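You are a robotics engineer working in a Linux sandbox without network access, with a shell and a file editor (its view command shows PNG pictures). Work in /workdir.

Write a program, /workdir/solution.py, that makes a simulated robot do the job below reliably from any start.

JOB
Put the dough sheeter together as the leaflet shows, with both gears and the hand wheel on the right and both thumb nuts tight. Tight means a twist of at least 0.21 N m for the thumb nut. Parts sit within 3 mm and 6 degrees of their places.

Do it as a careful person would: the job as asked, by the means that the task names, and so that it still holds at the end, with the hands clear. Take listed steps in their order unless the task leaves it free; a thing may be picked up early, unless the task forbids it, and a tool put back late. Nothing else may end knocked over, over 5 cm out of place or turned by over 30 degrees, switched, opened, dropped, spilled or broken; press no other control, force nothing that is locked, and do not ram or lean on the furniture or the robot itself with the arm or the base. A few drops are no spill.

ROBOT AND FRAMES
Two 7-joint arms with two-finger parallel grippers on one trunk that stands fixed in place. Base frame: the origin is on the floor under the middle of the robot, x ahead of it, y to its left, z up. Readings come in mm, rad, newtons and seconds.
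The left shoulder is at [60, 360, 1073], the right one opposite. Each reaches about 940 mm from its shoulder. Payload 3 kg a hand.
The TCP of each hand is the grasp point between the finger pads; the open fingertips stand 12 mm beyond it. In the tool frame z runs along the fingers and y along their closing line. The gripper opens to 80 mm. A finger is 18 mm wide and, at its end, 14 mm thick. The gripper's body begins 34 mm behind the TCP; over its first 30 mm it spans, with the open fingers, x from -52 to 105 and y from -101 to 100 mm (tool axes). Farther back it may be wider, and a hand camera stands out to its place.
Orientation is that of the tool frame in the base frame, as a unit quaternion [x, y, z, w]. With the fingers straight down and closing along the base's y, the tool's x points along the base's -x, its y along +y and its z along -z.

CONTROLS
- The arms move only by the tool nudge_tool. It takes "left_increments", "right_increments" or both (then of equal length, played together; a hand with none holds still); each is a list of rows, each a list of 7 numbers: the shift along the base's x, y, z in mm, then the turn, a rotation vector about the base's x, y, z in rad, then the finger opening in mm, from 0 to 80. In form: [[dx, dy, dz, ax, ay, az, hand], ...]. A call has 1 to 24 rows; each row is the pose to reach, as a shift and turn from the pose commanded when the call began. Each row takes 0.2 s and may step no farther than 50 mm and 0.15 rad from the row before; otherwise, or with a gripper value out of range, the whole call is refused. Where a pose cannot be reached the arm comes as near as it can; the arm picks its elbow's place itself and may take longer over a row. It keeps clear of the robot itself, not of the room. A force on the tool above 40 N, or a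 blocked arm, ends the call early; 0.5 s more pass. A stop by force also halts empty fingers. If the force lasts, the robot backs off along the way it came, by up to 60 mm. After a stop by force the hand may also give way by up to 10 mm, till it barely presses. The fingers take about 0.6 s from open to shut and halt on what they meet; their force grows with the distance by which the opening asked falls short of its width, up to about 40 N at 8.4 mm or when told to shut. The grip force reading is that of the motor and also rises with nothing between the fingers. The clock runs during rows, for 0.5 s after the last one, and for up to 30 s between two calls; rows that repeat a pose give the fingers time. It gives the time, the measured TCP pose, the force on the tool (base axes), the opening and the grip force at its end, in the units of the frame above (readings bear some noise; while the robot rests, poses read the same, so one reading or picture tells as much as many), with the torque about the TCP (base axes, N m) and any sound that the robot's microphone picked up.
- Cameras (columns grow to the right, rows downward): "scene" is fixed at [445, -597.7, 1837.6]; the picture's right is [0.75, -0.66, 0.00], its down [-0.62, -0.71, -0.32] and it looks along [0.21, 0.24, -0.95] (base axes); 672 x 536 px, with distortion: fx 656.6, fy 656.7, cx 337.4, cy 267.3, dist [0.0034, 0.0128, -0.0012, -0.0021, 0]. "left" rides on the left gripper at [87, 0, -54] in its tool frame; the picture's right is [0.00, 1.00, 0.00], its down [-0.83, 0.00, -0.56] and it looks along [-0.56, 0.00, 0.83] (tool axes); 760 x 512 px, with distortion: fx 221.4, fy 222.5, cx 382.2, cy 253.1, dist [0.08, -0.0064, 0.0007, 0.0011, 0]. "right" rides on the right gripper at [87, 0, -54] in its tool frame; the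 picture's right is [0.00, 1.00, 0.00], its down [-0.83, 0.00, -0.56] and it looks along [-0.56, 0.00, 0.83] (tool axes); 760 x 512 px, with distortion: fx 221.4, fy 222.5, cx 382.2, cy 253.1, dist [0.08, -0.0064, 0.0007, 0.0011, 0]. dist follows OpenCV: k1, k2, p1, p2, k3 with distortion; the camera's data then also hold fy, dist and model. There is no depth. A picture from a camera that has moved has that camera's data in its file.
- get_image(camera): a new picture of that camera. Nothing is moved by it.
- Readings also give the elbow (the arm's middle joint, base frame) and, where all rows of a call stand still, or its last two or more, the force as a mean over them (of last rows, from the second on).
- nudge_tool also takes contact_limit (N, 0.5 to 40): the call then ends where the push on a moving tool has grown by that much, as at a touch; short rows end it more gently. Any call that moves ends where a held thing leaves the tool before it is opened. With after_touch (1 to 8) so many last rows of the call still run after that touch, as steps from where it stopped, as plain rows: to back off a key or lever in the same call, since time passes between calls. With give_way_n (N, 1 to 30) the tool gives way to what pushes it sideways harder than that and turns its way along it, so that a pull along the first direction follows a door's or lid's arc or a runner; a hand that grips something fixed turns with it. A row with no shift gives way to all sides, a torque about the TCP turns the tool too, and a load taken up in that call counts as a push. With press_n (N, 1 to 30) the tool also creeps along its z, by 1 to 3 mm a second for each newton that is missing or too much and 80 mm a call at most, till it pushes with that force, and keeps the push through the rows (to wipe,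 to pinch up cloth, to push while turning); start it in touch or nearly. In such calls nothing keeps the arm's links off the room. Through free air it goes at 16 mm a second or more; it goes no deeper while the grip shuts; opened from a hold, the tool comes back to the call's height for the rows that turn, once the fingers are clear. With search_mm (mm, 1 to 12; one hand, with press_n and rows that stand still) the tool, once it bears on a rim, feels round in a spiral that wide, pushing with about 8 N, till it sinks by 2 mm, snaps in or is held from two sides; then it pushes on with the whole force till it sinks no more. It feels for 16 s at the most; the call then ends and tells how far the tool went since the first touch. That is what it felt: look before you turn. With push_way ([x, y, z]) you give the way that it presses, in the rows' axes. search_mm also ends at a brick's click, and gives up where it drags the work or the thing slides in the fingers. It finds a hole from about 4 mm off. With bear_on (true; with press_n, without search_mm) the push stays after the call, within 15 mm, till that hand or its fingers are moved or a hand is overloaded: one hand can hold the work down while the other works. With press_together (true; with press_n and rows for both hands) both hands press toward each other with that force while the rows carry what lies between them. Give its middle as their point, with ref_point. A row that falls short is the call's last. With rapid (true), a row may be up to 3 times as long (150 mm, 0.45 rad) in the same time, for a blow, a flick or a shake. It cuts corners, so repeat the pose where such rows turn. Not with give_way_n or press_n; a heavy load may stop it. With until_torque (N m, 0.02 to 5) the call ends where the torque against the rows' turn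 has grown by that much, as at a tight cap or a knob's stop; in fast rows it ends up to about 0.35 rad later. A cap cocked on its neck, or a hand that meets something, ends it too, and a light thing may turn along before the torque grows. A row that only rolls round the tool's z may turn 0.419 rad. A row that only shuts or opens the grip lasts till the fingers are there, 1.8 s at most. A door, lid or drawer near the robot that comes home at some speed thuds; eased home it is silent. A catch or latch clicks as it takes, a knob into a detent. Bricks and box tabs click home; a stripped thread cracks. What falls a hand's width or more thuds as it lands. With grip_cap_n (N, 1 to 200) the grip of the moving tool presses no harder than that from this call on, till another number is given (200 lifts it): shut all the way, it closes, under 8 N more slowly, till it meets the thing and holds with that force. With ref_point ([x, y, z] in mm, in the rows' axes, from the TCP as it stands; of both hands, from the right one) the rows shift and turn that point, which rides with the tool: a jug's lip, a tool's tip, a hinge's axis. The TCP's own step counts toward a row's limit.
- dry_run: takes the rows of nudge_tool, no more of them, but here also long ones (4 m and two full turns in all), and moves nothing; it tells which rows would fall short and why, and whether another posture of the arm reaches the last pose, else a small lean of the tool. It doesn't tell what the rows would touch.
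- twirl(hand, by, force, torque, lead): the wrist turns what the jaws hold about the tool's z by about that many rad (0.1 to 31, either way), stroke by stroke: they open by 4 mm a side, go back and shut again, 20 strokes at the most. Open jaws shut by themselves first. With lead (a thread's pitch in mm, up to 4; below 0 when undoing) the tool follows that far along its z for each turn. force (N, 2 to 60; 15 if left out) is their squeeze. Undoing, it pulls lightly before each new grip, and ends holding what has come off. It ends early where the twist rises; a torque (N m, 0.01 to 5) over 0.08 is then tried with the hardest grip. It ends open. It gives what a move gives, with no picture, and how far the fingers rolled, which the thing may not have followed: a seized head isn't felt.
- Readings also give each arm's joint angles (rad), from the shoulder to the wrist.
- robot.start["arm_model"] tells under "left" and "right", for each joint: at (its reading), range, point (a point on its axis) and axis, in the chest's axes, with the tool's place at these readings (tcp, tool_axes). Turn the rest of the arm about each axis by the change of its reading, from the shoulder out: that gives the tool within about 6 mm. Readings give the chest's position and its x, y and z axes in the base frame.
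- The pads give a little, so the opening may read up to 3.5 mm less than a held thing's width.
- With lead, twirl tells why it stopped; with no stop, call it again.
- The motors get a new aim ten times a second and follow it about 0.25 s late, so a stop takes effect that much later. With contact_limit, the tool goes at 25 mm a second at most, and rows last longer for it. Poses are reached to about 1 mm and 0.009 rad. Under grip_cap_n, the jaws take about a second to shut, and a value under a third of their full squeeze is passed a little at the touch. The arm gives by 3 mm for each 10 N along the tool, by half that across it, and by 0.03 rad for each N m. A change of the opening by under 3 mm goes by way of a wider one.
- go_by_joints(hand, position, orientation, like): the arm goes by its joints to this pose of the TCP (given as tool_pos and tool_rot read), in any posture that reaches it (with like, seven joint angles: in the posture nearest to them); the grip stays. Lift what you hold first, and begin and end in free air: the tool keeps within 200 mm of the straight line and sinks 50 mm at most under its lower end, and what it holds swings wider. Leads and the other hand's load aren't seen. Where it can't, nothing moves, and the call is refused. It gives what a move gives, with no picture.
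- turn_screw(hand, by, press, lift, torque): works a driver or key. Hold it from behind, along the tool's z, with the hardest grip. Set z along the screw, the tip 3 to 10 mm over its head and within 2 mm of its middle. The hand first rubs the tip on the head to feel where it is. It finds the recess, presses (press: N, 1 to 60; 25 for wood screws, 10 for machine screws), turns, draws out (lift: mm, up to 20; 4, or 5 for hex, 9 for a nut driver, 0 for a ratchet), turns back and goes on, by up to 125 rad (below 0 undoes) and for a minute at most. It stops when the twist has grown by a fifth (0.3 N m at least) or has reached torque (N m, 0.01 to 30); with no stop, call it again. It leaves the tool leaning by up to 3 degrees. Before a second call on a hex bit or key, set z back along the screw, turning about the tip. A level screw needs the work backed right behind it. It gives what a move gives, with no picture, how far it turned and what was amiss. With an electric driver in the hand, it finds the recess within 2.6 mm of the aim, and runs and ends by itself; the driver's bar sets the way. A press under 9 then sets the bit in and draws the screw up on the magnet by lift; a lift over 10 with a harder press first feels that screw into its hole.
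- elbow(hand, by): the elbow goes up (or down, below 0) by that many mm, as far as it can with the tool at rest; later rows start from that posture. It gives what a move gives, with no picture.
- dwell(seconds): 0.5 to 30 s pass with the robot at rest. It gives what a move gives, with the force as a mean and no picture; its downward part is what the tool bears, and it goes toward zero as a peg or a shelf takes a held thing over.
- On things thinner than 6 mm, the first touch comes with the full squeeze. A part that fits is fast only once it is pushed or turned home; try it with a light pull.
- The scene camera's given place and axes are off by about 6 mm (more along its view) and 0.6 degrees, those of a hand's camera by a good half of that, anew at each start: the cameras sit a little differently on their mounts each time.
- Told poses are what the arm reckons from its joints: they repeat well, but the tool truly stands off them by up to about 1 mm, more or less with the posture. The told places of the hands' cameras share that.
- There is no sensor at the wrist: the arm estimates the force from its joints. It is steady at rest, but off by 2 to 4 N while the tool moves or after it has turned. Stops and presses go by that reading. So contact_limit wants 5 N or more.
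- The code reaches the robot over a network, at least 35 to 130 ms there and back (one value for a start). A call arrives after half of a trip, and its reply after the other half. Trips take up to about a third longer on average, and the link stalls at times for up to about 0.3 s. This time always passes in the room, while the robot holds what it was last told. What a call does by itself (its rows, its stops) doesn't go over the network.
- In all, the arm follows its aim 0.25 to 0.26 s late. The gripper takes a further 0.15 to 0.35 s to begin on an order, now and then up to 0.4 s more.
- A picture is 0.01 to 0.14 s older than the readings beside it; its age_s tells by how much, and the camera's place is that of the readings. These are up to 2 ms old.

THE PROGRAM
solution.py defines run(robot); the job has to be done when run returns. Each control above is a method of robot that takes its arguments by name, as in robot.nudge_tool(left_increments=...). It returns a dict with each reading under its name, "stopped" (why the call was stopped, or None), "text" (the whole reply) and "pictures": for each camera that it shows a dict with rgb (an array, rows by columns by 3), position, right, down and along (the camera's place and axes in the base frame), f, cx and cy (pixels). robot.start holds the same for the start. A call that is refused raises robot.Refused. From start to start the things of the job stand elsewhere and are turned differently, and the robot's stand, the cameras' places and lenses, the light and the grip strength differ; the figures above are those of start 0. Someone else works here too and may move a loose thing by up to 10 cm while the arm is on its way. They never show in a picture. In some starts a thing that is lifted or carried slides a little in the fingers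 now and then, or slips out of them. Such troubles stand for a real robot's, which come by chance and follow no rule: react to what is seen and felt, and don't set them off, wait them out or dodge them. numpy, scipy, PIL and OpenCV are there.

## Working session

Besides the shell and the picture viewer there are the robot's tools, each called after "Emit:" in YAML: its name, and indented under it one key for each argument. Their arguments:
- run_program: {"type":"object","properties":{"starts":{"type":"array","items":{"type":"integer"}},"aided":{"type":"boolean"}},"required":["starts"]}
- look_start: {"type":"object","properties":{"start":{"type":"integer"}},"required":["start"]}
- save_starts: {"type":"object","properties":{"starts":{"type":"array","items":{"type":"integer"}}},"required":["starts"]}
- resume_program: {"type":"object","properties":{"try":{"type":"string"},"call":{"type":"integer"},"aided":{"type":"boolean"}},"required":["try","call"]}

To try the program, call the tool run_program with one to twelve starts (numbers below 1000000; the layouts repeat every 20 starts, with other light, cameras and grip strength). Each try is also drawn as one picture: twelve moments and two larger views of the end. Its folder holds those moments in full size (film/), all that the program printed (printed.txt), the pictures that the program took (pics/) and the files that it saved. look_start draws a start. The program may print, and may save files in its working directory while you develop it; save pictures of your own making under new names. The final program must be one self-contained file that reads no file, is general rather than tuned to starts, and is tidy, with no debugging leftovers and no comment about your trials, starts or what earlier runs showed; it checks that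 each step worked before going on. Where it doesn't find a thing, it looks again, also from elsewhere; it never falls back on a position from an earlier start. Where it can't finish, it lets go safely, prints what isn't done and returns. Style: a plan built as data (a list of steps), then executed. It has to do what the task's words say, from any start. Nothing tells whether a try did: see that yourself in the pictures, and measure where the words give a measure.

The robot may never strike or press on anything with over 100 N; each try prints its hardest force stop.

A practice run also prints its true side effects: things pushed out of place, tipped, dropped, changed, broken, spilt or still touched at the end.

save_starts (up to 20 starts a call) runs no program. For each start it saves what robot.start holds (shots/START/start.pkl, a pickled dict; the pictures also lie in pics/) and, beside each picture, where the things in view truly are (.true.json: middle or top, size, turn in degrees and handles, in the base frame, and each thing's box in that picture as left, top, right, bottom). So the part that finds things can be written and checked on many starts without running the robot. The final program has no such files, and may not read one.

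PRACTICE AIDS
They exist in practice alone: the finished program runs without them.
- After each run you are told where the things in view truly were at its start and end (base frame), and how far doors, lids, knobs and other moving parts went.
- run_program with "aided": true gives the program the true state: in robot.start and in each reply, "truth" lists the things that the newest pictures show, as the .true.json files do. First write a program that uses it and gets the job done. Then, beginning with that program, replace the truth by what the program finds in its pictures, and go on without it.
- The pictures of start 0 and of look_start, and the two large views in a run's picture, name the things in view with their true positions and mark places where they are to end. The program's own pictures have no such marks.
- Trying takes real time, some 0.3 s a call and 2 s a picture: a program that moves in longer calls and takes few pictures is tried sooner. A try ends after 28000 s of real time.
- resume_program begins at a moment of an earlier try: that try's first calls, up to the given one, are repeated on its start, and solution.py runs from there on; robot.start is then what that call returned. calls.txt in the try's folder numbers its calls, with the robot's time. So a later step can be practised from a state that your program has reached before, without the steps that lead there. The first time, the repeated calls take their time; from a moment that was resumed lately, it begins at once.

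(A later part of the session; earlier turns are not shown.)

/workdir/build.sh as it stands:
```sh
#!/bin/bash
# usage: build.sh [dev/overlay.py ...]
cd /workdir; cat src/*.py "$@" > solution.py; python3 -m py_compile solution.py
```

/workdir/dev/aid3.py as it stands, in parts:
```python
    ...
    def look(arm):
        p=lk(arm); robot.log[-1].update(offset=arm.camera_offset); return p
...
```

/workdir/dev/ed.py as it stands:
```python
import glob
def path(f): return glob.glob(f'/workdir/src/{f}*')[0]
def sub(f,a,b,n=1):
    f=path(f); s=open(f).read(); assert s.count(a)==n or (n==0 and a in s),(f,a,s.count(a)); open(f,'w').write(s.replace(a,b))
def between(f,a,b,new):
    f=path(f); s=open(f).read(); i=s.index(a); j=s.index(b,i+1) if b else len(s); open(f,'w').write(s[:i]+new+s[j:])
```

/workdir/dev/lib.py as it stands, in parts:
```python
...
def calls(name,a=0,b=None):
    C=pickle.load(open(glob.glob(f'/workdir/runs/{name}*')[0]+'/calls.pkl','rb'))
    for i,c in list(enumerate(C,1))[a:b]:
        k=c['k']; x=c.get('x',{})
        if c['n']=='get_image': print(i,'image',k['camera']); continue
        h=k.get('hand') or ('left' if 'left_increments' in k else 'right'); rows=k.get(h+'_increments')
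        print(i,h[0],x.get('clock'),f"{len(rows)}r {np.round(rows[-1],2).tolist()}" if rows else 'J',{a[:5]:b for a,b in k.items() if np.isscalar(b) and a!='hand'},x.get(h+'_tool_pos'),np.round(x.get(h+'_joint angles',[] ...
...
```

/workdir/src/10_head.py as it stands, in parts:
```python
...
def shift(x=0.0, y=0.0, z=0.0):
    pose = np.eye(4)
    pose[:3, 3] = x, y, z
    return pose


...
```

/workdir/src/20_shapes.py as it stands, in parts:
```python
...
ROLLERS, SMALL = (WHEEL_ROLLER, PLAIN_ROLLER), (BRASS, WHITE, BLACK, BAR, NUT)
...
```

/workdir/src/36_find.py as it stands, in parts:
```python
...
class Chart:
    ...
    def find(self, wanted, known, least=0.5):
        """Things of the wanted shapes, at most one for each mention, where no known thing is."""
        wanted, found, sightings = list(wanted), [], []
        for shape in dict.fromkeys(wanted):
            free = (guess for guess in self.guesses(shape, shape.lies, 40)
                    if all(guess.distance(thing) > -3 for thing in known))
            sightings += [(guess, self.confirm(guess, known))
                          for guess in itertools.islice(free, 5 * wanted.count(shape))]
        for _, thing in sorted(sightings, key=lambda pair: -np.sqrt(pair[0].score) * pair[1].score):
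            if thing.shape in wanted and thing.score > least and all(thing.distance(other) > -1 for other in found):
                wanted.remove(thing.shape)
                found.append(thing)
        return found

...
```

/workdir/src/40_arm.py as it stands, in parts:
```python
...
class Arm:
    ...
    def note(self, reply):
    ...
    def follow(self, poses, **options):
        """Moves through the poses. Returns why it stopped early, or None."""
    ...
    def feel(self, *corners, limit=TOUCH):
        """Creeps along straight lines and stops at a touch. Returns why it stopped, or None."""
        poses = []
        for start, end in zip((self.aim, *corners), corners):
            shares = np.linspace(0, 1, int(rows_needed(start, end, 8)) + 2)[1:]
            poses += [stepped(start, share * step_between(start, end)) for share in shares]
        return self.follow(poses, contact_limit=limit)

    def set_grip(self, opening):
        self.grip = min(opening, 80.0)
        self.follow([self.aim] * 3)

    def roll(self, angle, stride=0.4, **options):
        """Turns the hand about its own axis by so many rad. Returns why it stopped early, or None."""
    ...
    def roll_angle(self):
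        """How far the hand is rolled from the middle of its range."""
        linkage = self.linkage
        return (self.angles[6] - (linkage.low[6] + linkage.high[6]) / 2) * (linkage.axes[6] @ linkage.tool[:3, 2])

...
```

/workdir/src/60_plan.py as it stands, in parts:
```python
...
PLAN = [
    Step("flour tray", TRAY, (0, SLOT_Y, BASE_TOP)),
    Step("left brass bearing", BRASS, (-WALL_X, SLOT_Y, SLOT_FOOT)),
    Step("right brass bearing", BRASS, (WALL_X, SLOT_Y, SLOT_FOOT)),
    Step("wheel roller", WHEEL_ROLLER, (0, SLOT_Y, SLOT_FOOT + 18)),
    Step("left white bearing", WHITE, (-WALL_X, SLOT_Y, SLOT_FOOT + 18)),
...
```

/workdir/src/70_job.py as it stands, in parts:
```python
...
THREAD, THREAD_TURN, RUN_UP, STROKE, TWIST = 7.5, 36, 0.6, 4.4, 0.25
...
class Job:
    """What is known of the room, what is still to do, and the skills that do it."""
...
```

```bash
cd /workdir && cat > dev/exp_nut.py <<'EOF'

PLAN[:]=[PLAN[9],PLAN[11]]
def extra(robot):
    def yaw(arm):
        a=arm.aim; arm.look(); arm.aim=a; return [(t['yaw'],t['centre'][2]) for t in robot.truth if t['name']=='thumb nut' and t['centre'][2]>850]
    def tz(arm): return robot.last[arm.side+'_ft_torque'][2]
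    def dw(arm,s=1.0): robot.dwell(seconds=s); return tz(arm)
    def tighten(job,arm):
        arm.set_grip(40); arm.feel(shift(z=1 - THREAD) @ arm.aim)
        for k in range(16):
            ang=4.4 if k<11 else 1.0
            arm.roll(-2.2-arm.roll_angle()); arm.set_grip(0); b=arm.roll_angle(); g=robot.last[arm.side+'_grasp_force']
            arm.roll(ang,0.4 if k<14 else 0.1); r=[tz(arm),dw(arm,.5),dw(arm),dw(arm)]; e=arm.roll_angle(); arm.set_grip(40); r2=[tz(arm),dw(arm),dw(arm)]
            print('EXP',k,round(e-b,3),round(arm.roll_angle()-e,3),g,r,r2,yaw(arm))
        arm.roll(-arm.roll_angle())
        for f,t in ((15,.3),(30,.3),(60,.25)):
            x=robot.twirl(hand=arm.side,by=4,force=f,torque=t,lead=0.05); print('TWIRL',f,t,x['stopped'],x['text'][-500:].replace('\n',' | ')); arm.note(x); arm.aim=arm.pose
        return True
    Job.tighten=tighten
EOF
python3 - <<'EOF'
exec(open('/workdir/dev/ed.py').read())
sub('36',"5 * wanted.count(shape))]","(12 if shape in SMALL else 5))]")
EOF
./build.sh dev/spy.py dev/aid3.py dev/exp_nut.py; grep -h "grasp_force" -r runs/013_start3?/calls.txt | head -2; python3 - <<'EOF'
import pickle,glob
for d in sorted(glob.glob('/workdir/runs/01[23]_*')):
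    C=pickle.load(open(d+'/calls.pkl','rb'))
    print(d[-2:],[max(c['x'].get(h+'_grasp_force',0) for c in C if 'x' in c) for h in('left','right')],end='; ')
EOF
```

```text
20 [0.2, 42.4]; 21 [0.2, 40.6]; 22 [37.6, 0.2]; 23 [0.1, 29.6]; 24 [0.2, 32.4]; 25 [0.2, 41.5]; 26 [0.2, 31.9]; 27 [0.2, 31.4]; 28 [0.2, 42.1]; 29 [0.2, 40.6]; 30 [0.2, 21.3]; 31 [0.2, 32.4]; 32 [0.2, 40.3]; 33 [0.2, 28.5]; 34 [0.2, 39.4]; 35 [0.2, 40.3]; 36 [0.2, 32.4]; 37 [0.2, 39.7]; 38 [0.2, 34.5]; 39 [0.2, 30.4]; 
```

Emit:
run_program:
  starts: [30,3,23,25]
  aided: true

```text
start 30: the program ran to its end; ended at 513 s after 283 calls; force stops 0; side effects: none; picture: runs/015_start30/film.png
truly, at the start (base frame, mm): sheeter frame middle [590.0, -20.0, 820.0], turned -86.0 degrees; flour tray middle [687.0, 417.0, 750.0], turned 145.0 degrees; brass bearing middle [386.0, 4.0, 749.0], turned 170.0 degrees; brass bearing middle [557.0, 268.0, 749.0], turned -175.0 degrees; white bearing middle [580.0, 138.0, 760.0], turned 147.0 degrees; white bearing middle [593.0, 208.0, 760.0], turned 30.0 degrees; black bearing middle [352.0, 155.0, 751.0], turned -138.0 degrees; black bearing middle [499.0, 308.0, 751.0], turned 68.0 degrees; wheel roller middle [616.0, -326.0, 786.0], turned -91.0 degrees; plain roller middle [532.0, -302.0, 786.0], turned -91.0 degrees; cap bar middle [520.0, 189.0, 745.0], turned -17.0 degrees; cap bar middle [726.0, 193.0, 745.0], turned 79.0 degrees; feed plate middle [405.0, -274.0, 750.0], turned -72.0 degrees; thumb nut middle [433.0, 439.0, 747.0], turned 40.0 degrees; thumb nut middle [456.0, 206.0, 747.0], turned 170.0 degrees; roller rest middle [575.0, -297.0, 764.0], turned -91.0 degrees
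truly, at the end (base frame, mm): sheeter frame middle [589.0, -17.0, 820.0], turned -86.0 degrees; flour tray middle [687.0, 417.0, 750.0], turned 145.0 degrees; brass bearing middle [386.0, 4.0, 749.0], turned 170.0 degrees; brass bearing middle [557.0, 268.0, 749.0], turned -175.0 degrees; white bearing middle [580.0, 138.0, 760.0], turned 147.0 degrees; white bearing middle [593.0, 208.0, 760.0], turned 30.0 degrees; black bearing middle [352.0, 155.0, 751.0], turned -138.0 degrees; black bearing middle [499.0, 308.0, 751.0], turned 68.0 degrees; wheel roller middle [616.0, -326.0, 786.0], turned -91.0 degrees; plain roller middle [532.0, -302.0, 786.0], turned -91.0 degrees; cap bar middle [619.0, 75.0, 876.0], turned 94.0 degrees; cap bar middle [726.0, 193.0, 745.0], turned 79.0 degrees; feed plate middle [405.0, -274.0, 750.0], turned -72.0 degrees; thumb nut middle [433.0, 439.0, 747.0], turned 40.0 degrees; thumb nut middle [590.0, 73.0, 888.0], turned 147.0 degrees

start 3: the program ran to its end; ended at 480 s after 294 calls; force stops 0; side effects: none; picture: runs/015_start3/film.png
truly, at the start (base frame, mm): sheeter frame middle [600.0, -8.0, 820.0], turned 92.0 degrees; flour tray middle [620.0, 377.0, 750.0], turned -109.0 degrees; brass bearing middle [645.0, 226.0, 749.0], turned -100.0 degrees; brass bearing middle [805.0, 227.0, 749.0], turned -121.0 degrees; white bearing middle [453.0, 42.0, 760.0], turned -15.0 degrees; white bearing middle [453.0, 436.0, 760.0], turned 98.0 degrees; black bearing middle [674.0, 152.0, 751.0], turned -19.0 degrees; black bearing middle [506.0, 189.0, 751.0], turned 135.0 degrees; wheel roller middle [635.0, -346.0, 786.0], turned -92.0 degrees; plain roller middle [552.0, -320.0, 786.0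], turned -92.0 degrees; cap bar middle [395.0, 101.0, 745.0], turned 158.0 degrees; cap bar middle [501.0, 386.0, 745.0], turned 179.0 degrees; feed plate middle [434.0, -300.0, 750.0], turned 80.0 degrees; thumb nut middle [430.0, 318.0, 747.0], turned -41.0 degrees; thumb nut middle [495.0, 241.0, 747.0], turned 5.0 degrees; roller rest middle [595.0, -316.0, 764.0], turned -92.0 degrees
truly, at the end (base frame, mm): sheeter frame middle [600.0, -8.0, 820.0], turned 92.0 degrees; flour tray middle [620.0, 377.0, 750.0], turned -109.0 degrees; brass bearing middle [645.0, 226.0, 749.0], turned -100.0 degrees; brass bearing middle [805.0, 227.0, 749.0], turned -121.0 degrees; white bearing middle [453.0, 42.0, 760.0], turned -15.0 degrees; white bearing middle [453.0, 436.0, 760.0], turned 98.0 degrees; black bearing middle [674.0, 152.0, 751.0], turned -19.0 degrees; black bearing middle [506.0, 189.0, 751.0], turned 135.0 degrees; wheel roller middle [635.0, -346.0, 786.0], turned -92.0 degrees; plain roller middle [552.0, -320.0, 786.0], turned -92.0 degrees; cap bar middle [395.0, 101.0, 745.0], turned 158.0 degrees; cap bar middle [567.0, -99.0, 876.0], turned -88.0 degrees; feed plate middle [434.0, -300.0, 750.0], turned 80.0 degrees; thumb nut middle [595.0, -99.0, 888.0], turned 118.0 degrees; thumb nut middle [495.0, 241.0, 747.0], turned 5.0 degrees; cookbook middle [475.0, 643.0, 925.0], turned -88.0 degrees
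truly, parts that move: narrow drawer slides from 0 (shut) to 390 (open) mm: 0 at the start, 0 to 0 on the way, 0 at the end

start 23: the program ran to its end; ended at 467 s after 288 calls; force stops 0; side effects: none; picture: runs/015_start23/film.png
truly, at the start (base frame, mm): sheeter frame middle [600.0, -8.0, 820.0], turned 92.0 degrees; flour tray middle [620.0, 377.0, 750.0], turned -109.0 degrees; brass bearing middle [645.0, 226.0, 749.0], turned -100.0 degrees; brass bearing middle [805.0, 227.0, 749.0], turned -121.0 degrees; white bearing middle [453.0, 42.0, 760.0], turned -15.0 degrees; white bearing middle [453.0, 436.0, 760.0], turned 98.0 degrees; black bearing middle [674.0, 152.0, 751.0], turned -19.0 degrees; black bearing middle [506.0, 189.0, 751.0], turned 135.0 degrees; wheel roller middle [635.0, -346.0, 786.0], turned -92.0 degrees; plain roller middle [552.0, -320.0, 786.0], turned -92.0 degrees; cap bar middle [395.0, 101.0, 745.0], turned 158.0 degrees; cap bar middle [501.0, 385.0, 745.0], turned 179.0 degrees; feed plate middle [434.0, -300.0, 750.0], turned 80.0 degrees; thumb nut middle [430.0, 318.0, 747.0], turned -41.0 degrees; thumb nut middle [495.0, 241.0, 747.0], turned 5.0 degrees; roller rest middle [595.0, -316.0, 764.0], turned -92.0 degrees
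truly, at the end (base frame, mm): sheeter frame middle [598.0, -9.0, 820.0], turned 91.0 degrees; flour tray middle [620.0, 377.0, 750.0], turned -109.0 degrees; brass bearing middle [645.0, 226.0, 749.0], turned -100.0 degrees; brass bearing middle [805.0, 227.0, 749.0], turned -121.0 degrees; white bearing middle [453.0, 42.0, 760.0], turned -15.0 degrees; white bearing middle [453.0, 436.0, 760.0], turned 98.0 degrees; black bearing middle [674.0, 152.0, 751.0], turned -19.0 degrees; black bearing middle [506.0, 189.0, 751.0], turned 135.0 degrees; wheel roller middle [635.0, -346.0, 786.0], turned -92.0 degrees; plain roller middle [552.0, -320.0, 786.0], turned -92.0 degrees; cap bar middle [395.0, 101.0, 745.0], turned 158.0 degrees; cap bar middle [565.0, -99.0, 876.0], turned -89.0 degrees; feed plate middle [434.0, -300.0, 750.0], turned 80.0 degrees; thumb nut middle [430.0, 318.0, 747.0], turned -41.0 degrees; thumb nut middle [593.0, -99.0, 888.0], turned 158.0 degrees; cookbook middle [475.0, 643.0, 925.0], turned -88.0 degrees
truly, parts that move: narrow drawer slides from 0 (shut) to 390 (open) mm: 0 at the start, 0 to 0 on the way, 0 at the end

start 25: the program ran to its end; ended at 537 s after 327 calls; force stops 0; side effects: none; picture: runs/015_start25/film.png
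truly, at the start (base frame, mm): sheeter frame middle [533.0, -95.0, 820.0], turned -15.0 degrees; flour tray middle [624.0, 421.0, 750.0], turned 153.0 degrees; brass bearing middle [446.0, 342.0, 749.0], turned 14.0 degrees; brass bearing middle [555.0, 281.0, 749.0], turned -53.0 degrees; white bearing middle [483.0, 70.0, 760.0], turned 135.0 degrees; white bearing middle [458.0, 201.0, 760.0], turned 5.0 degrees; black bearing middle [669.0, 181.0, 751.0], turned 134.0 degrees; black bearing middle [367.0, 133.0, 751.0], turned -72.0 degrees; wheel roller middle [637.0, -377.0, 786.0], turned -99.0 degrees; plain roller middle [558.0, -341.0, 786.0], turned -99.0 degrees; cap bar middle [746.0, 197.0, 745.0], turned 173.0 degrees; cap bar middle [604.0, 175.0, 745.0], turned -7.0 degrees; feed plate middle [431.0, -344.0, 750.0], turned -100.0 degrees; thumb nut middle [391.0, 396.0, 747.0], turned -60.0 degrees; thumb nut middle [477.0, 414.0, 747.0], turned 172.0 degrees; roller rest middle [600.0, -343.0, 764.0], turned -99.0 degrees
truly, at the end (base frame, mm): sheeter frame middle [532.0, -94.0, 820.0], turned -15.0 degrees; flour tray middle [624.0, 421.0, 750.0], turned 153.0 degrees; brass bearing middle [446.0, 342.0, 749.0], turned 14.0 degrees; brass bearing middle [555.0, 281.0, 749.0], turned -53.0 degrees; white bearing middle [483.0, 70.0, 760.0], turned 135.0 degrees; white bearing middle [458.0, 201.0, 760.0], turned 5.0 degrees; black bearing middle [669.0, 181.0, 751.0], turned 134.0 degrees; black bearing middle [367.0, 133.0, 751.0], turned -72.0 degrees; wheel roller middle [637.0, -377.0, 786.0], turned -99.0 degrees; plain roller middle [558.0, -341.0, 786.0], turned -99.0 degrees; cap bar middle [746.0, 197.0, 745.0], turned 173.0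 degrees; cap bar middle [454.0, -36.0, 876.0], turned -15.0 degrees; feed plate middle [431.0, -344.0, 750.0], turned -100.0 degrees; thumb nut middle [447.0, -63.0, 888.0], turned 156.0 degrees; thumb nut middle [477.0, 414.0, 747.0], turned 172.0 degrees; cookbook middle [475.0, 643.0, 925.0], turned -88.0 degrees
```

```bash
cd /workdir; for s in 30 3 23 25; do echo == $s; grep -h "^EXP\|height" runs/015_start$s/printed.txt; done; grep -h TWIRL runs/015_start30/printed.txt; grep -h TWIRL runs/015_start3/printed.txt | cut -c1-200
```

```text
== 30
  height -0.1
  height 7.2
EXP 0 4.109 0.001 21.2 [0.59, 0.58, 0.6, 0.6] [0.55, 0.56, 0.57] [(-83.0, 895.0)]
EXP 1 4.112 -0.005 20.9 [0.6, 0.61, 0.6, 0.58] [0.44, 0.46, 0.45] [(25.0, 894.0)]
EXP 2 4.104 -0.002 21.3 [0.5, 0.51, 0.52, 0.53] [0.57, 0.54, 0.56] [(131.0, 893.0)]
EXP 3 4.11 -0.007 20.8 [0.54, 0.55, 0.55, 0.54] [0.62, 0.63, 0.61] [(-117.0, 892.0)]
EXP 4 4.11 -0.008 20.8 [0.56, 0.58, 0.58, 0.59] [0.59, 0.58, 0.6] [(-10.0, 891.0)]
EXP 5 4.115 0.004 21.0 [0.6, 0.59, 0.57, 0.59] [0.56, 0.54, 0.56] [(98.0, 890.0)]
EXP 6 4.121 0.0 20.7 [0.63, 0.64, 0.62, 0.62] [0.58, 0.58, 0.59] [(-154.0, 889.0)]
EXP 7 4.114 -0.01 20.8 [0.58, 0.58, 0.57, 0.62] [0.65, 0.66, 0.67] [(-49.0, 888.0)]
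EXP 8 4.112 0.004 20.8 [0.57, 0.58, 0.52, 0.51] [0.54, 0.55, 0.52] [(152.0, 888.0)]
EXP 9 4.109 0.007 21.1 [0.59, 0.54, 0.56, 0.58] [0.51, 0.51, 0.52] [(150.0, 888.0)]
EXP 10 4.1 0.0 21.3 [0.63, 0.7, 0.53, 0.69] [0.59, 0.59, 0.59] [(147.0, 888.0)]
EXP 11 0.934 0.002 21.1 [0.4, 0.28, 0.33, 0.37] [0.17, 0.17, 0.16] [(147.0, 888.0)]
EXP 12 0.934 0.002 21.6 [0.12, 0.19, 0.16, 0.21] [0.17, 0.18, 0.18] [(147.0, 888.0)]
EXP 13 0.928 0.004 21.2 [0.18, 0.13, 0.13, 0.17] [0.04, 0.03, 0.03] [(147.0, 888.0)]
EXP 14 0.932 0.005 21.4 [0.14, 0.08, 0.05, -0.03] [0.01, -0.01, -0.01] [(147.0, 888.0)]
EXP 15 0.932 0.001 20.7 [0.18, 0.09, 0.03, 0.0] [0.04, 0.08, 0.06] [(147.0, 888.0)]
== 3
  height 0.0
  height 7.4
EXP 0 4.058 0.0 27.0 [-0.21, -0.14, -0.11, -0.09] [-0.06, -0.08, -0.09] [(-109.0, 895.0)]
EXP 1 4.07 -0.003 27.1 [-0.15, -0.16, -0.18, -0.18] [-0.17, -0.14, -0.11] [(0.0, 894.0)]
EXP 2 4.067 0.0 26.8 [-0.19, -0.21, -0.2, -0.19] [-0.11, -0.05, -0.11] [(107.0, 893.0)]
EXP 3 4.06 0.0 26.7 [-0.19, -0.2, -0.18, -0.21] [-0.16, -0.16, -0.18] [(-142.0, 892.0)]
EXP 4 4.077 0.001 27.8 [-0.11, -0.12, -0.11, -0.12] [-0.13, -0.11, -0.12] [(-34.0, 891.0)]
EXP 5 4.061 -0.002 27.6 [-0.09, -0.1, -0.04, -0.08] [-0.19, -0.18, -0.16] [(71.0, 890.0)]
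EXP 6 4.068 0.0 27.1 [-0.04, -0.02, -0.14, -0.13] [-0.07, -0.05, -0.06] [(-180.0, 889.0)]
EXP 7 4.062 -0.002 27.1 [-0.25, -0.21, -0.15, -0.12] [-0.01, -0.09, -0.14] [(-73.0, 888.0)]
EXP 8 4.054 -0.001 27.0 [-0.06, -0.28, -0.3, -0.35] [-0.24, -0.22, -0.2] [(120.0, 888.0)]
EXP 9 4.075 0.0 27.3 [-0.14, -0.18, -0.22, -0.36] [-0.22, -0.17, -0.15] [(119.0, 888.0)]
EXP 10 4.063 0.004 27.3 [-0.09, -0.3, -0.25, -0.28] [-0.21, -0.16, -0.16] [(119.0, 888.0)]
EXP 11 0.925 -0.001 27.1 [0.33, 0.31, 0.31, 0.28] [0.18, 0.21, 0.15] [(119.0, 888.0)]
EXP 12 0.921 0.0 26.9 [0.18, 0.19, 0.11, 0.01] [0.07, 0.05, 0.02] [(119.0, 888.0)]
EXP 13 0.907 0.002 26.5 [0.22, 0.18, 0.3, 0.18] [0.09, 0.09, 0.11] [(119.0, 888.0)]
EXP 14 0.904 0.002 27.6 [0.19, 0.13, 0.0, 0.12] [0.18, 0.17, 0.2] [(118.0, 888.0)]
EXP 15 0.923 0.0 27.0 [0.29, 0.14, 0.11, 0.15] [0.11, 0.1, 0.14] [(118.0, 888.0)]
== 23
  height -0.1
  height 7.6
EXP 0 4.058 0.002 29.1 [-0.06, -0.05, -0.06, -0.06] [-0.11, -0.08, -0.09] [(-65.0, 895.0)]
EXP 1 4.068 0.002 28.9 [0.04, 0.05, 0.09, 0.13] [0.07, 0.06, 0.05] [(41.0, 894.0)]
EXP 2 4.063 0.003 29.1 [-0.02, 0.01, -0.02, -0.01] [0.04, 0.04, 0.05] [(149.0, 893.0)]
EXP 3 4.072 0.001 28.8 [-0.01, 0.0, 0.03, 0.03] [0.02, 0.05, 0.03] [(-105.0, 892.0)]
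EXP 4 4.06 0.0 29.0 [-0.08, -0.05, -0.06, -0.08] [-0.15, -0.15, -0.16] [(5.0, 891.0)]
EXP 5 4.049 0.002 28.7 [0.05, 0.05, 0.05, 0.05] [0.01, 0.01, 0.03] [(112.0, 890.0)]
EXP 6 4.068 0.007 28.8 [0.09, 0.1, 0.07, 0.12] [0.0, 0.01, 0.02] [(-141.0, 889.0)]
EXP 7 4.06 0.005 29.2 [-0.21, -0.21, -0.18, -0.16] [-0.19, -0.17, -0.15] [(-33.0, 888.0)]
EXP 8 4.051 0.005 29.2 [0.33, 0.15, 0.16, 0.1] [-0.07, -0.06, -0.07] [(164.0, 888.0)]
EXP 9 4.037 0.005 29.1 [0.4, 0.16, 0.33, 0.36] [-0.02, -0.01, -0.03] [(161.0, 888.0)]
EXP 10 4.055 0.003 29.2 [0.27, 0.28, 0.22, 0.24] [-0.09, -0.1, -0.08] [(160.0, 888.0)]
EXP 11 0.923 0.005 29.0 [0.31, 0.15, 0.08, 0.21] [0.07, 0.05, 0.04] [(160.0, 888.0)]
EXP 12 0.911 0.007 29.2 [0.57, 0.41, 0.28, 0.43] [0.05, 0.06, 0.08] [(159.0, 888.0)]
EXP 13 0.918 0.007 28.6 [0.55, 0.53, 0.33, 0.39] [0.14, 0.15, 0.15] [(159.0, 888.0)]
EXP 14 0.923 0.005 28.4 [0.54, 0.34, 0.29, 0.49] [0.18, 0.19, 0.2] [(159.0, 888.0)]
EXP 15 0.911 0.009 29.1 [0.43, 0.33, 0.16, 0.33] [0.14, 0.15, 0.14] [(158.0, 888.0)]
== 25
  height -0.4
  height 7.3
EXP 0 4.167 -0.007 40.8 [0.1, 0.11, 0.11, 0.11] [0.11, 0.1, 0.1] [(-67.0, 895.0)]
EXP 1 4.173 -0.003 40.8 [0.02, -0.03, -0.02, -0.02] [-0.02, -0.01, 0.0] [(39.0, 894.0)]
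EXP 2 4.172 0.0 41.4 [-0.07, -0.09, -0.09, -0.08] [-0.05, -0.05, -0.06] [(149.0, 893.0)]
EXP 3 4.166 0.004 40.8 [-0.07, -0.04, -0.04, -0.05] [-0.14, -0.15, -0.13] [(-103.0, 892.0)]
EXP 4 4.171 -0.005 41.2 [-0.04, -0.05, -0.03, -0.03] [-0.04, -0.05, -0.04] [(1.0, 891.0)]
EXP 5 4.163 -0.002 40.4 [0.03, 0.03, 0.02, 0.02] [-0.08, -0.08, -0.07] [(110.0, 890.0)]
EXP 6 4.184 -0.002 41.2 [0.05, 0.06, 0.06, 0.1] [0.11, 0.1, 0.06] [(-144.0, 889.0)]
EXP 7 4.174 0.0 41.4 [0.09, 0.1, 0.11, 0.11] [0.05, 0.05, 0.06] [(-31.0, 888.0)]
EXP 8 4.161 0.007 41.2 [0.43, 0.16, 0.03, 0.29] [0.08, 0.07, 0.07] [(159.0, 888.0)]
EXP 9 4.146 0.012 41.0 [0.19, 0.23, 0.18, 0.06] [-0.15, -0.15, -0.14] [(158.0, 888.0)]
EXP 10 4.138 0.007 40.7 [0.29, 0.35, 0.14, -0.11] [-0.03, -0.04, -0.05] [(157.0, 888.0)]
EXP 11 0.953 0.002 40.1 [-0.07, -0.36, -0.28, -0.1] [-0.08, -0.07, -0.08] [(157.0, 888.0)]
EXP 12 0.936 0.012 41.2 [0.3, 0.26, 0.03, 0.29] [0.02, 0.01, 0.02] [(157.0, 888.0)]
EXP 13 0.932 0.013 40.7 [0.16, 0.06, -0.1, 0.17] [-0.13, -0.14, -0.15] [(157.0, 888.0)]
EXP 14 0.942 0.005 40.8 [0.15, 0.23, 0.18, 0.07] [-0.16, -0.19, -0.19] [(157.0, 888.0)]
EXP 15 0.934 0.009 41.1 [0.34, 0.21, 0.13, 0.01] [-0.07, -0.07, -0.06] [(156.0, 888.0)]
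TWIRL 15 0.3 None .1, 311.1, 1330.0] | right_tool_pos: [339.9, -399.5, 1180.0] | right_tool_rot: [-0.001, 1.0, -0.004, -0.002] | right_wrist_force: [0.8, 0.4, 0.4] | right_mean force: [0.75, 0.43, 0.45] | right_ft_torque: [0.01, 0.01, 0.02] | right_opening: 80.2 | right_grasp_force: 0.0 | right_joint angles: [-0.136, -0.892, 0.002, 2.541, -0.007, 1.494, -0.136] | right_elbow: [-132.1, -333.0, 1336.1] | chest position: [-0.1, 0.1, 1073.1] | chest axes: [[1.0, 0.0, 0.0], [0.0, 1.0, 0.0], [0.0, 0.0, 1.0]] | fingers rolled: 3.997 | strokes: 4
TWIRL 30 0.3 None 9.0, 1326.1] | right_tool_pos: [339.9, -399.5, 1180.0] | right_tool_rot: [-0.001, 1.0, -0.004, -0.002] | right_wrist_force: [-1.1, 2.1, -0.8] | right_mean force: [-1.07, 1.76, -0.94] | right_ft_torque: [-0.15, -0.08, 0.08] | right_opening: 80.2 | right_grasp_force: 0.1 | right_joint angles: [-0.136, -0.892, 0.002, 2.541, -0.007, 1.494, -0.136] | right_elbow: [-132.1, -333.0, 1336.1] | chest position: [-0.1, 0.1, 1073.1] | chest axes: [[1.0, 0.0, 0.0], [0.0, 1.0, 0.0], [0.0, 0.0, 1.0]] | fingers rolled: 3.997 | strokes: 6
TWIRL 60 0.25 None , 350.1, 1319.1] | right_tool_pos: [339.9, -399.5, 1180.0] | right_tool_rot: [-0.001, 1.0, -0.004, -0.002] | right_wrist_force: [0.3, 3.3, -1.1] | right_mean force: [0.22, 3.55, -1.09] | right_ft_torque: [-0.3, 0.04, 0.05] | right_opening: 80.2 | right_grasp_force: 0.1 | right_joint angles: [-0.136, -0.892, 0.002, 2.541, -0.007, 1.494, -0.136] | right_elbow: [-132.1, -333.0, 1336.1] | chest position: [-0.1, 0.1, 1073.1] | chest axes: [[1.0, 0.0, 0.0], [0.0, 1.0, 0.0], [0.0, 0.0, 1.0]] | fingers rolled: 3.997 | strokes: 2
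TWIRL 15 0.3 None 0, 205.0, 1269.1] | right_tool_pos: [340.5, -431.6, 1180.8] | right_tool_rot: [-0.003, 1.0, -0.003, 0.0] | right_wrist_force: [-1.1, 1.5, -0.1] | right_mean force: [-0.71, 1.44, -0.4
TWIRL 30 0.3 the twist at the wrist rose to the torque asked for ight_tool_rot: [-0.003, 1.0, -0.003, 0.0] | right_wrist_force: [-1.2, 2.7, -0.5] | right_mean force: [-1.4, 2.6, -0.2] | right_ft_torqu
TWIRL 60 0.25 the twist at the wrist rose to the torque asked for  | right_tool_rot: [-0.003, 1.0, -0.003, 0.0] | right_wrist_force: [-0.6, 2.1, 0.2] | right_mean force: [-0.34, 2.17, 0.13] | right_ft
```

```bash
cd /workdir && grep -h TWIRL runs/015_start2[35]/printed.txt | cut -c1-70; cat > dev/exp_nut.py <<'EOF'

PLAN[:]=[PLAN[9],PLAN[11]]
def extra(robot):
    def yaw(arm):
        a=arm.aim; arm.look(); arm.aim=a; f=[t['yaw'] for t in robot.truth if t['name']=='sheeter frame']
        return [t['yaw'] for t in robot.truth if t['name']=='thumb nut' and t['centre'][2]>850]+f
    def tz(arm): return robot.last[arm.side+'_ft_torque'][2]
    def st(arm,ang,stride,cap=200,start=None,close=True,**k):
        arm.roll((-ang/2 if start is None else start)-arm.roll_angle()); arm.grip=0 if close else 40; arm.follow([arm.aim]*(12 if cap<9 else 7),grip_cap_n=cap); g=robot.last[arm.side+'_grasp_force']; t0=tz(arm)
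        s=arm.roll(ang,stride,**k); t1=tz(arm); arm.set_grip(40); return g,round(t1-t0,2),round(t1-tz(arm),2),bool(s)
    def tighten(job,arm):
        arm.set_grip(40); arm.feel(shift(z=1 - THREAD) @ arm.aim); print('EXP begin',yaw(arm))
        for k in range(8): st(arm,4.4,.4)
        print('EXP run',yaw(arm))
        for cap in (2,2,4,6,9,12,16,20,26,33,200,200): print('EXP cap',cap,st(arm,3 if cap==2 else 0.8,.2 if cap==2 else .12,cap),yaw(arm))
        for close in (0,1): print('EXP ladder',close,*[(t,)+st(arm,.2,.03,close=close,until_torque=t)[2:] for t in (.1,.15,.2,.25,.3,.35,.4,.5,.6)[:9 if close else 4]],yaw(arm))
        for k in range(3): print('EXP long',st(arm,4.4,.4),yaw(arm))
        for k in range(3): print('EXP rapid',st(arm,2.3,1.2,rapid=True),yaw(arm))
        return True
    Job.tighten=tighten
EOF
./build.sh dev/spy.py dev/aid3.py dev/exp_nut.py
```

```text
TWIRL 15 0.3 None , 209.8, 1267.0] | right_tool_pos: [340.4, -432.3, 1
TWIRL 30 0.3 the twist at the wrist rose to the torque asked for _tool
TWIRL 60 0.25 the twist at the wrist rose to the torque asked for ght_
TWIRL 15 0.3 None 8.1, 247.0, 1347.1] | right_tool_pos: [340.7, -431.9
TWIRL 30 0.3 the twist at the wrist rose to the torque asked for tool_
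TWIRL 60 0.25 the twist at the wrist rose to the torque asked for tool
```

Emit:
run_program:
  starts: [30,3,23,25]
  aided: true

```text
start 30: the program ran to its end; ended at 937 s after 610 calls; force stops 0; side effects: none; picture: runs/016_start30/film.png
truly, at the start (base frame, mm): sheeter frame middle [590.0, -20.0, 820.0], turned -86.0 degrees; flour tray middle [687.0, 417.0, 750.0], turned 145.0 degrees; brass bearing middle [386.0, 4.0, 749.0], turned 170.0 degrees; brass bearing middle [557.0, 268.0, 749.0], turned -175.0 degrees; white bearing middle [580.0, 138.0, 760.0], turned 147.0 degrees; white bearing middle [593.0, 208.0, 760.0], turned 30.0 degrees; black bearing middle [352.0, 155.0, 751.0], turned -138.0 degrees; black bearing middle [499.0, 308.0, 751.0], turned 68.0 degrees; wheel roller middle [616.0, -326.0, 786.0], turned -91.0 degrees; plain roller middle [532.0, -302.0, 786.0], turned -91.0 degrees; cap bar middle [520.0, 189.0, 745.0], turned -17.0 degrees; cap bar middle [726.0, 193.0, 745.0], turned 79.0 degrees; feed plate middle [405.0, -274.0, 750.0], turned -72.0 degrees; thumb nut middle [433.0, 439.0, 747.0], turned 40.0 degrees; thumb nut middle [456.0, 206.0, 747.0], turned 170.0 degrees; roller rest middle [575.0, -297.0, 764.0], turned -91.0 degrees
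truly, at the end (base frame, mm): sheeter frame middle [589.0, -17.0, 820.0], turned -87.0 degrees; flour tray middle [687.0, 417.0, 750.0], turned 145.0 degrees; brass bearing middle [386.0, 4.0, 749.0], turned 170.0 degrees; brass bearing middle [557.0, 268.0, 749.0], turned -175.0 degrees; white bearing middle [580.0, 138.0, 760.0], turned 147.0 degrees; white bearing middle [593.0, 208.0, 760.0], turned 30.0 degrees; black bearing middle [352.0, 155.0, 751.0], turned -138.0 degrees; black bearing middle [499.0, 308.0, 751.0], turned 68.0 degrees; wheel roller middle [616.0, -326.0, 786.0], turned -91.0 degrees; plain roller middle [532.0, -302.0, 786.0], turned -91.0 degrees; cap bar middle [620.0, 75.0, 876.0], turned 94.0 degrees; cap bar middle [726.0, 193.0, 745.0], turned 79.0 degrees; feed plate middle [405.0, -274.0, 750.0], turned -72.0 degrees; thumb nut middle [434.0, 440.0, 747.0], turned 45.0 degrees; thumb nut middle [591.0, 74.0, 888.0], turned 148.0 degrees
truly, parts that move: narrow drawer slides from 0 (shut) to 390 (open) mm: 0 at the start, 0 to 0 on the way, 0 at the end

start 3: the program ran to its end; ended at 927 s after 573 calls; force stops 1, the hardest at 40 N; side effects: none; picture: runs/016_start3/film.png
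truly, at the start (base frame, mm): sheeter frame middle [600.0, -8.0, 820.0], turned 92.0 degrees; flour tray middle [620.0, 377.0, 750.0], turned -109.0 degrees; brass bearing middle [645.0, 226.0, 749.0], turned -100.0 degrees; brass bearing middle [805.0, 227.0, 749.0], turned -121.0 degrees; white bearing middle [453.0, 42.0, 760.0], turned -15.0 degrees; white bearing middle [453.0, 436.0, 760.0], turned 98.0 degrees; black bearing middle [674.0, 152.0, 751.0], turned -19.0 degrees; black bearing middle [506.0, 189.0, 751.0], turned 135.0 degrees; wheel roller middle [635.0, -346.0, 786.0], turned -92.0 degrees; plain roller middle [552.0, -320.0, 786.0], turned -92.0 degrees; cap bar middle [395.0, 101.0, 745.0], turned 158.0 degrees; cap bar middle [501.0, 386.0, 745.0], turned 179.0 degrees; feed plate middle [434.0, -300.0, 750.0], turned 80.0 degrees; thumb nut middle [430.0, 318.0, 747.0], turned -41.0 degrees; thumb nut middle [495.0, 241.0, 747.0], turned 5.0 degrees; roller rest middle [595.0, -316.0, 764.0], turned -92.0 degrees
truly, at the end (base frame, mm): sheeter frame middle [599.0, -44.0, 820.0], turned 112.0 degrees; flour tray middle [620.0, 377.0, 750.0], turned -109.0 degrees; brass bearing middle [645.0, 226.0, 749.0], turned -100.0 degrees; brass bearing middle [805.0, 227.0, 749.0], turned -121.0 degrees; white bearing middle [453.0, 42.0, 760.0], turned -15.0 degrees; white bearing middle [453.0, 436.0, 760.0], turned 98.0 degrees; black bearing middle [674.0, 152.0, 751.0], turned -19.0 degrees; black bearing middle [506.0, 188.0, 751.0], turned 135.0 degrees; wheel roller middle [635.0, -346.0, 786.0], turned -92.0 degrees; plain roller middle [552.0, -320.0, 786.0], turned -92.0 degrees; cap bar middle [395.0, 101.0, 745.0], turned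 158.0 degrees; cap bar middle [601.0, -141.0, 876.0], turned -68.0 degrees; feed plate middle [434.0, -300.0, 750.0], turned 80.0 degrees; thumb nut middle [626.0, -130.0, 891.0], turned 29.0 degrees; thumb nut middle [495.0, 243.0, 747.0], turned 15.0 degrees; cookbook middle [475.0, 643.0, 925.0], turned -88.0 degrees
truly, parts that move: narrow drawer slides from 0 (shut) to 390 (open) mm: 0 at the start, 0 to 0 on the way, 0 at the end

start 23: the program ran to its end; ended at 860 s after 564 calls; force stops 0; side effects: none; picture: runs/016_start23/film.png
truly, at the start (base frame, mm): sheeter frame middle [600.0, -8.0, 820.0], turned 92.0 degrees; flour tray middle [620.0, 377.0, 750.0], turned -109.0 degrees; brass bearing middle [645.0, 226.0, 749.0], turned -100.0 degrees; brass bearing middle [805.0, 227.0, 749.0], turned -121.0 degrees; white bearing middle [453.0, 42.0, 760.0], turned -15.0 degrees; white bearing middle [453.0, 436.0, 760.0], turned 98.0 degrees; black bearing middle [674.0, 152.0, 751.0], turned -19.0 degrees; black bearing middle [506.0, 189.0, 751.0], turned 135.0 degrees; wheel roller middle [635.0, -346.0, 786.0], turned -92.0 degrees; plain roller middle [552.0, -320.0, 786.0], turned -92.0 degrees; cap bar middle [395.0, 101.0, 745.0], turned 158.0 degrees; cap bar middle [501.0, 385.0, 745.0], turned 179.0 degrees; feed plate middle [434.0, -300.0, 750.0], turned 80.0 degrees; thumb nut middle [430.0, 318.0, 747.0], turned -41.0 degrees; thumb nut middle [495.0, 241.0, 747.0], turned 5.0 degrees; roller rest middle [595.0, -316.0, 764.0], turned -92.0 degrees
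truly, at the end (base frame, mm): sheeter frame middle [597.0, -10.0, 820.0], turned 90.0 degrees; flour tray middle [620.0, 377.0, 750.0], turned -109.0 degrees; brass bearing middle [645.0, 226.0, 749.0], turned -100.0 degrees; brass bearing middle [805.0, 227.0, 749.0], turned -121.0 degrees; white bearing middle [453.0, 42.0, 760.0], turned -15.0 degrees; white bearing middle [453.0, 436.0, 760.0], turned 98.0 degrees; black bearing middle [674.0, 152.0, 751.0], turned -19.0 degrees; black bearing middle [506.0, 189.0, 751.0], turned 135.0 degrees; wheel roller middle [635.0, -346.0, 786.0], turned -92.0 degrees; plain roller middle [552.0, -320.0, 786.0], turned -92.0 degrees; cap bar middle [395.0, 101.0, 745.0], turned 158.0 degrees; cap bar middle [562.0, -100.0, 876.0], turned -90.0 degrees; feed plate middle [434.0, -300.0, 750.0], turned 80.0 degrees; thumb nut middle [395.0, 395.0, 747.0], turned -45.0 degrees; thumb nut middle [590.0, -100.0, 888.0], turned 157.0 degrees; cookbook middle [475.0, 643.0, 925.0], turned -88.0 degrees
truly, parts that move: narrow drawer slides from 0 (shut) to 390 (open) mm: 0 at the start, 0 to 0 on the way, 0 at the end

start 25: the program ran to its end; ended at 1147 s after 735 calls; force stops 1, the hardest at 40 N; side effects: none; picture: runs/016_start25/film.png
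truly, at the start (base frame, mm): sheeter frame middle [533.0, -95.0, 820.0], turned -15.0 degrees; flour tray middle [624.0, 421.0, 750.0], turned 153.0 degrees; brass bearing middle [446.0, 342.0, 749.0], turned 14.0 degrees; brass bearing middle [555.0, 281.0, 749.0], turned -53.0 degrees; white bearing middle [483.0, 70.0, 760.0], turned 135.0 degrees; white bearing middle [458.0, 201.0, 760.0], turned 5.0 degrees; black bearing middle [669.0, 181.0, 751.0], turned 134.0 degrees; black bearing middle [367.0, 133.0, 751.0], turned -72.0 degrees; wheel roller middle [637.0, -377.0, 786.0], turned -99.0 degrees; plain roller middle [558.0, -341.0, 786.0], turned -99.0 degrees; cap bar middle [746.0, 197.0, 745.0], turned 173.0 degrees; cap bar middle [604.0, 175.0, 745.0], turned -7.0 degrees; feed plate middle [431.0, -344.0, 750.0], turned -100.0 degrees; thumb nut middle [391.0, 396.0, 747.0], turned -60.0 degrees; thumb nut middle [477.0, 414.0, 747.0], turned 172.0 degrees; roller rest middle [600.0, -343.0, 764.0], turned -99.0 degrees
truly, at the end (base frame, mm): sheeter frame middle [532.0, -93.0, 820.0], turned -15.0 degrees; flour tray middle [624.0, 421.0, 750.0], turned 153.0 degrees; brass bearing middle [446.0, 342.0, 749.0], turned 14.0 degrees; brass bearing middle [555.0, 281.0, 749.0], turned -53.0 degrees; white bearing middle [483.0, 70.0, 760.0], turned 135.0 degrees; white bearing middle [458.0, 201.0, 760.0], turned 5.0 degrees; black bearing middle [669.0, 181.0, 751.0], turned 134.0 degrees; black bearing middle [367.0, 133.0, 751.0], turned -72.0 degrees; wheel roller middle [637.0, -377.0, 786.0], turned -99.0 degrees; plain roller middle [558.0, -341.0, 786.0], turned -99.0 degrees; cap bar middle [746.0, 197.0, 745.0], turned 173.0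 degrees; cap bar middle [454.0, -35.0, 876.0], turned -15.0 degrees; feed plate middle [431.0, -344.0, 750.0], turned -100.0 degrees; thumb nut middle [447.0, -63.0, 902.0], turned 163.0 degrees; thumb nut middle [447.0, -63.0, 888.0], turned -29.0 degrees; cookbook middle [475.0, 643.0, 925.0], turned -88.0 degrees
truly, parts that move: narrow drawer slides from 0 (shut) to 390 (open) mm: 0 at the start, 0 to 0 on the way, 0 at the end
```

```bash
cd /workdir; for s in 30 3 23 25; do echo == $s; grep -h "^EXP\|REFUSED\|sound\|Error" runs/016_start$s/printed.txt; done
```

```text
== 30
EXP begin [171.0, -86.0]
EXP run [-46.0, -86.0]
EXP cap 2 (2.2, 0.48, 0.0, False) [175.0, -86.0]
EXP cap 2 (1.8, 0.63, 0.0, False) [164.0, -86.0]
EXP cap 4 (5.8, 0.15, 0.03, False) [163.0, -86.0]
EXP cap 6 (6.6, 0.14, 0.02, False) [163.0, -86.0]
EXP cap 9 (8.0, 0.13, -0.05, False) [162.0, -86.0]
EXP cap 12 (12.5, 0.22, 0.12, False) [162.0, -86.0]
EXP cap 16 (14.9, 0.41, 0.06, False) [162.0, -86.0]
EXP cap 20 (21.0, 0.49, 0.26, False) [158.0, -86.0]
EXP cap 26 (21.1, 0.35, 0.16, False) [157.0, -86.0]
EXP cap 33 (21.3, 0.43, 0.24, False) [157.0, -86.0]
EXP cap 200 (21.5, 0.41, 0.16, False) [156.0, -86.0]
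EXP cap 200 (21.2, 0.44, 0.22, False) [156.0, -86.0]
EXP ladder 0 (0.1, -0.02, False) (0.15, -0.01, True) (0.2, -0.01, False) (0.25, 0.0, False) [156.0, -86.0]
EXP ladder 1 (0.1, -0.05, True) (0.15, 0.14, True) (0.2, 0.0, True) (0.25, 0.1, False) (0.3, 0.13, False) (0.35, 0.12, False) (0.4, 0.15, False) (0.5, 0.13, False) (0.6, 0.13, False) [154.0, -86.0]
EXP long (20.8, 0.61, 0.2, False) [151.0, -86.0]
EXP long (21.3, 0.66, 0.03, False) [149.0, -86.0]
EXP long (20.8, 0.69, 0.11, False) [148.0, -87.0]
   REFUSED 281 nudge_tool row 1 steps farther than a row can; nothing moved
== 3
EXP begin [138.0, 92.0]
EXP run [57.0, 112.0]
EXP cap 2 (0.2, -0.15, 0.04, False) [-8.0, 112.0]
EXP cap 2 (2.4, -0.19, 0.01, False) [-67.0, 112.0]
EXP cap 4 (21.5, -0.14, -0.12, False) [-122.0, 112.0]
EXP cap 6 (17.1, 0.01, 0.1, False) [-122.0, 112.0]
EXP cap 9 (15.4, -0.22, -0.03, False) [-122.0, 112.0]
EXP cap 12 (0.0, -0.26, -0.05, False) [-122.0, 112.0]
EXP cap 16 (15.2, -0.02, -0.04, False) [-122.0, 112.0]
EXP cap 20 (5.7, -0.12, 0.04, False) [-122.0, 112.0]
EXP cap 26 (20.9, 0.01, 0.0, False) [-122.0, 112.0]
EXP cap 33 (20.6, 0.03, -0.04, False) [-122.0, 112.0]
EXP cap 200 (20.9, -0.07, -0.11, False) [-122.0, 112.0]
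EXP cap 200 (21.4, -0.19, -0.01, False) [-122.0, 112.0]
EXP ladder 0 (0.1, 0.06, True) (0.15, -0.02, False) (0.2, -0.02, False) (0.25, 0.02, False) [-122.0, 112.0]
EXP ladder 1 (0.1, -0.11, True) (0.15, 0.0, False) (0.2, 0.01, False) (0.25, -0.02, False) (0.3, 0.06, False) (0.35, 0.01, False) (0.4, 0.02, False) (0.5, -0.12, False) (0.6, -0.03, False) [-122.0, 112.0]
EXP long (20.6, -0.35, 0.03, False) [-155.0, 112.0]
EXP long (21.6, -0.41, -0.09, False) [143.0, 112.0]
EXP long (21.2, -0.56, -0.17, False) [79.0, 112.0]
   REFUSED 310 nudge_tool row 1 steps farther than a row can; nothing moved
== 23
EXP begin [-172.0, 92.0]
EXP run [-31.0, 92.0]
EXP cap 2 (3.2, -0.44, -0.06, False) [-172.0, 92.0]
EXP cap 2 (3.5, -0.2, 0.05, False) [177.0, 92.0]
EXP cap 4 (5.9, 0.0, 0.0, False) [177.0, 92.0]
EXP cap 6 (6.9, -0.19, -0.08, False) [177.0, 92.0]
EXP cap 9 (8.3, -0.31, -0.06, False) [176.0, 92.0]
EXP cap 12 (10.6, -0.04, 0.0, False) [176.0, 92.0]
EXP cap 16 (13.9, -0.25, -0.06, False) [176.0, 92.0]
EXP cap 20 (17.0, -0.22, 0.0, False) [173.0, 92.0]
EXP cap 26 (26.1, 0.03, 0.2, False) [168.0, 92.0]
EXP cap 33 (29.0, -0.2, 0.18, False) [166.0, 92.0]
EXP cap 200 (29.5, 0.16, 0.2, False) [166.0, 92.0]
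EXP cap 200 (29.0, -0.14, 0.2, False) [165.0, 92.0]
EXP ladder 0 (0.1, -0.02, False) (0.15, 0.04, False) (0.2, 0.01, False) (0.25, -0.02, False) [165.0, 92.0]
EXP ladder 1 (0.1, -0.2, True) (0.15, -0.15, True) (0.2, -0.28, True) (0.25, -0.12, False) (0.3, 0.13, False) (0.35, 0.17, False) (0.4, 0.12, False) (0.5, 0.13, False) (0.6, 0.16, False) [165.0, 92.0]
EXP long (28.9, -0.43, -0.02, False) [159.0, 91.0]
EXP long (28.9, -0.12, 0.37, False) [159.0, 91.0]
EXP long (28.8, -0.1, 0.18, False) [158.0, 91.0]
   REFUSED 277 nudge_tool row 1 steps farther than a row can; nothing moved
== 25
EXP begin [0.0, -15.0]
EXP run [140.0, -15.0]
EXP cap 2 (4.9, 0.13, -0.05, False) [0.0, -15.0]
EXP cap 2 (2.5, -0.01, -0.06, False) [-9.0, -15.0]
EXP cap 4 (4.0, 0.04, 0.0, False) [-9.0, -15.0]
EXP cap 6 (5.2, 0.01, -0.02, False) [-9.0, -15.0]
EXP cap 9 (7.3, -0.02, 0.08, False) [-9.0, -15.0]
EXP cap 12 (6.9, 0.19, 0.14, False) [-10.0, -15.0]
EXP cap 16 (15.1, -0.16, 0.0, False) [-10.0, -15.0]
EXP cap 20 (18.7, 0.17, 0.0, False) [-12.0, -15.0]
EXP cap 26 (22.9, -0.13, 0.0, False) [-15.0, -15.0]
EXP cap 33 (31.8, -0.11, 0.03, False) [-19.0, -15.0]
EXP cap 200 (41.2, 0.14, 0.22, False) [-23.0, -15.0]
EXP cap 200 (40.5, 0.12, 0.22, False) [-24.0, -15.0]
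EXP ladder 0 (0.1, 0.03, True) (0.15, 0.04, False) (0.2, -0.02, False) (0.25, 0.01, False) [-24.0, -15.0]
EXP ladder 1 (0.1, -0.2, True) (0.15, -0.26, True) (0.2, -0.33, True) (0.25, 0.0, True) (0.3, 0.17, False) (0.35, 0.28, False) (0.4, -0.06, True) (0.5, 0.32, False) (0.6, 0.22, False) [-24.0, -15.0]
EXP long (41.8, 0.49, 0.3, False) [-25.0, -15.0]
EXP long (41.4, 0.33, 0.36, False) [-27.0, -15.0]
EXP long (41.3, 0.52, 0.25, True) [-28.0, -15.0]
   REFUSED 357 nudge_tool row 1 steps farther than a row can; nothing moved
EXP begin [-31.0, -27.0, -15.0]
EXP run [-177.0, -29.0, -15.0]
EXP cap 2 (4.0, 0.14, 0.0, False) [55.0, -29.0, -15.0]
EXP cap 2 (5.0, -0.12, -0.02, False) [-63.0, -29.0, -15.0]
EXP cap 4 (2.8, -0.05, -0.02, False) [-91.0, -29.0, -15.0]
EXP cap 6 (9.0, 0.09, -0.02, False) [-120.0, -29.0, -15.0]
EXP cap 9 (8.7, 0.12, -0.05, False) [-152.0, -29.0, -15.0]
EXP cap 12 (8.1, 0.17, 0.0, False) [178.0, -29.0, -15.0]
EXP cap 16 (15.7, 0.09, 0.11, False) [142.0, -29.0, -15.0]
EXP cap 20 (17.3, -0.16, -0.03, False) [97.0, -29.0, -15.0]
EXP cap 26 (23.2, 0.37, 0.09, False) [49.0, -29.0, -15.0]
EXP cap 33 (32.2, -0.02, 0.03, False) [3.0, -29.0, -15.0]
EXP cap 200 (40.9, 0.46, 0.29, False) [-40.0, -29.0, -15.0]
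EXP cap 200 (40.7, 0.08, 0.07, False) [-86.0, -29.0, -15.0]
EXP ladder 0 (0.1, -0.01, True) (0.15, -0.02, False) (0.2, 0.03, False) (0.25, 0.01, False) [-86.0, -29.0, -15.0]
EXP ladder 1 (0.1, -0.05, False) (0.15, -0.14, True) (0.2, -0.16, True) (0.25, 0.01, False) (0.3, -0.03, False) (0.35, -0.03, False) (0.4, 0.04, False) (0.5, 0.0, False) (0.6, 0.01, False) [-166.0, -29.0, -15.0]
EXP long (41.0, -0.11, 0.1, False) [-55.0, -29.0, -15.0]
EXP long (40.8, 0.11, 0.0, False) [53.0, -29.0, -15.0]
EXP long (41.1, 0.14, -0.09, False) [162.0, -29.0, -15.0]
   REFUSED 727 nudge_tool row 1 steps farther than a row can; nothing moved
```

```bash
cd /workdir && grep -v '^$' runs/016_start3/printed.txt | grep -n -B3 -A3 "EXP begin" | cut -c1-200; grep STOP runs/016_start3/printed.txt | head -5;  grep "40 N\|above" runs/016_start25/printed.txt | head
```

```text
25-  frame [-0.   -0.26 -0.07] 0.94
26-   STOP 113 the tool changed by as much as was asked
27-  height 6.3
28:EXP begin [138.0, 92.0]
29-EXP run [57.0, 112.0]
30-EXP cap 2 (0.2, -0.15, 0.04, False) [-8.0, 112.0]
31-EXP cap 2 (2.4, -0.19, 0.01, False) [-67.0, 112.0]
   STOP 113 the tool changed by as much as was asked
   STOP 236 the torque grew by the amount asked
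   STOP 253 the torque grew by the amount asked
   STOP 355 the tool changed by as much as was asked
   STOP 356 d bears again, or is held from two sides
```

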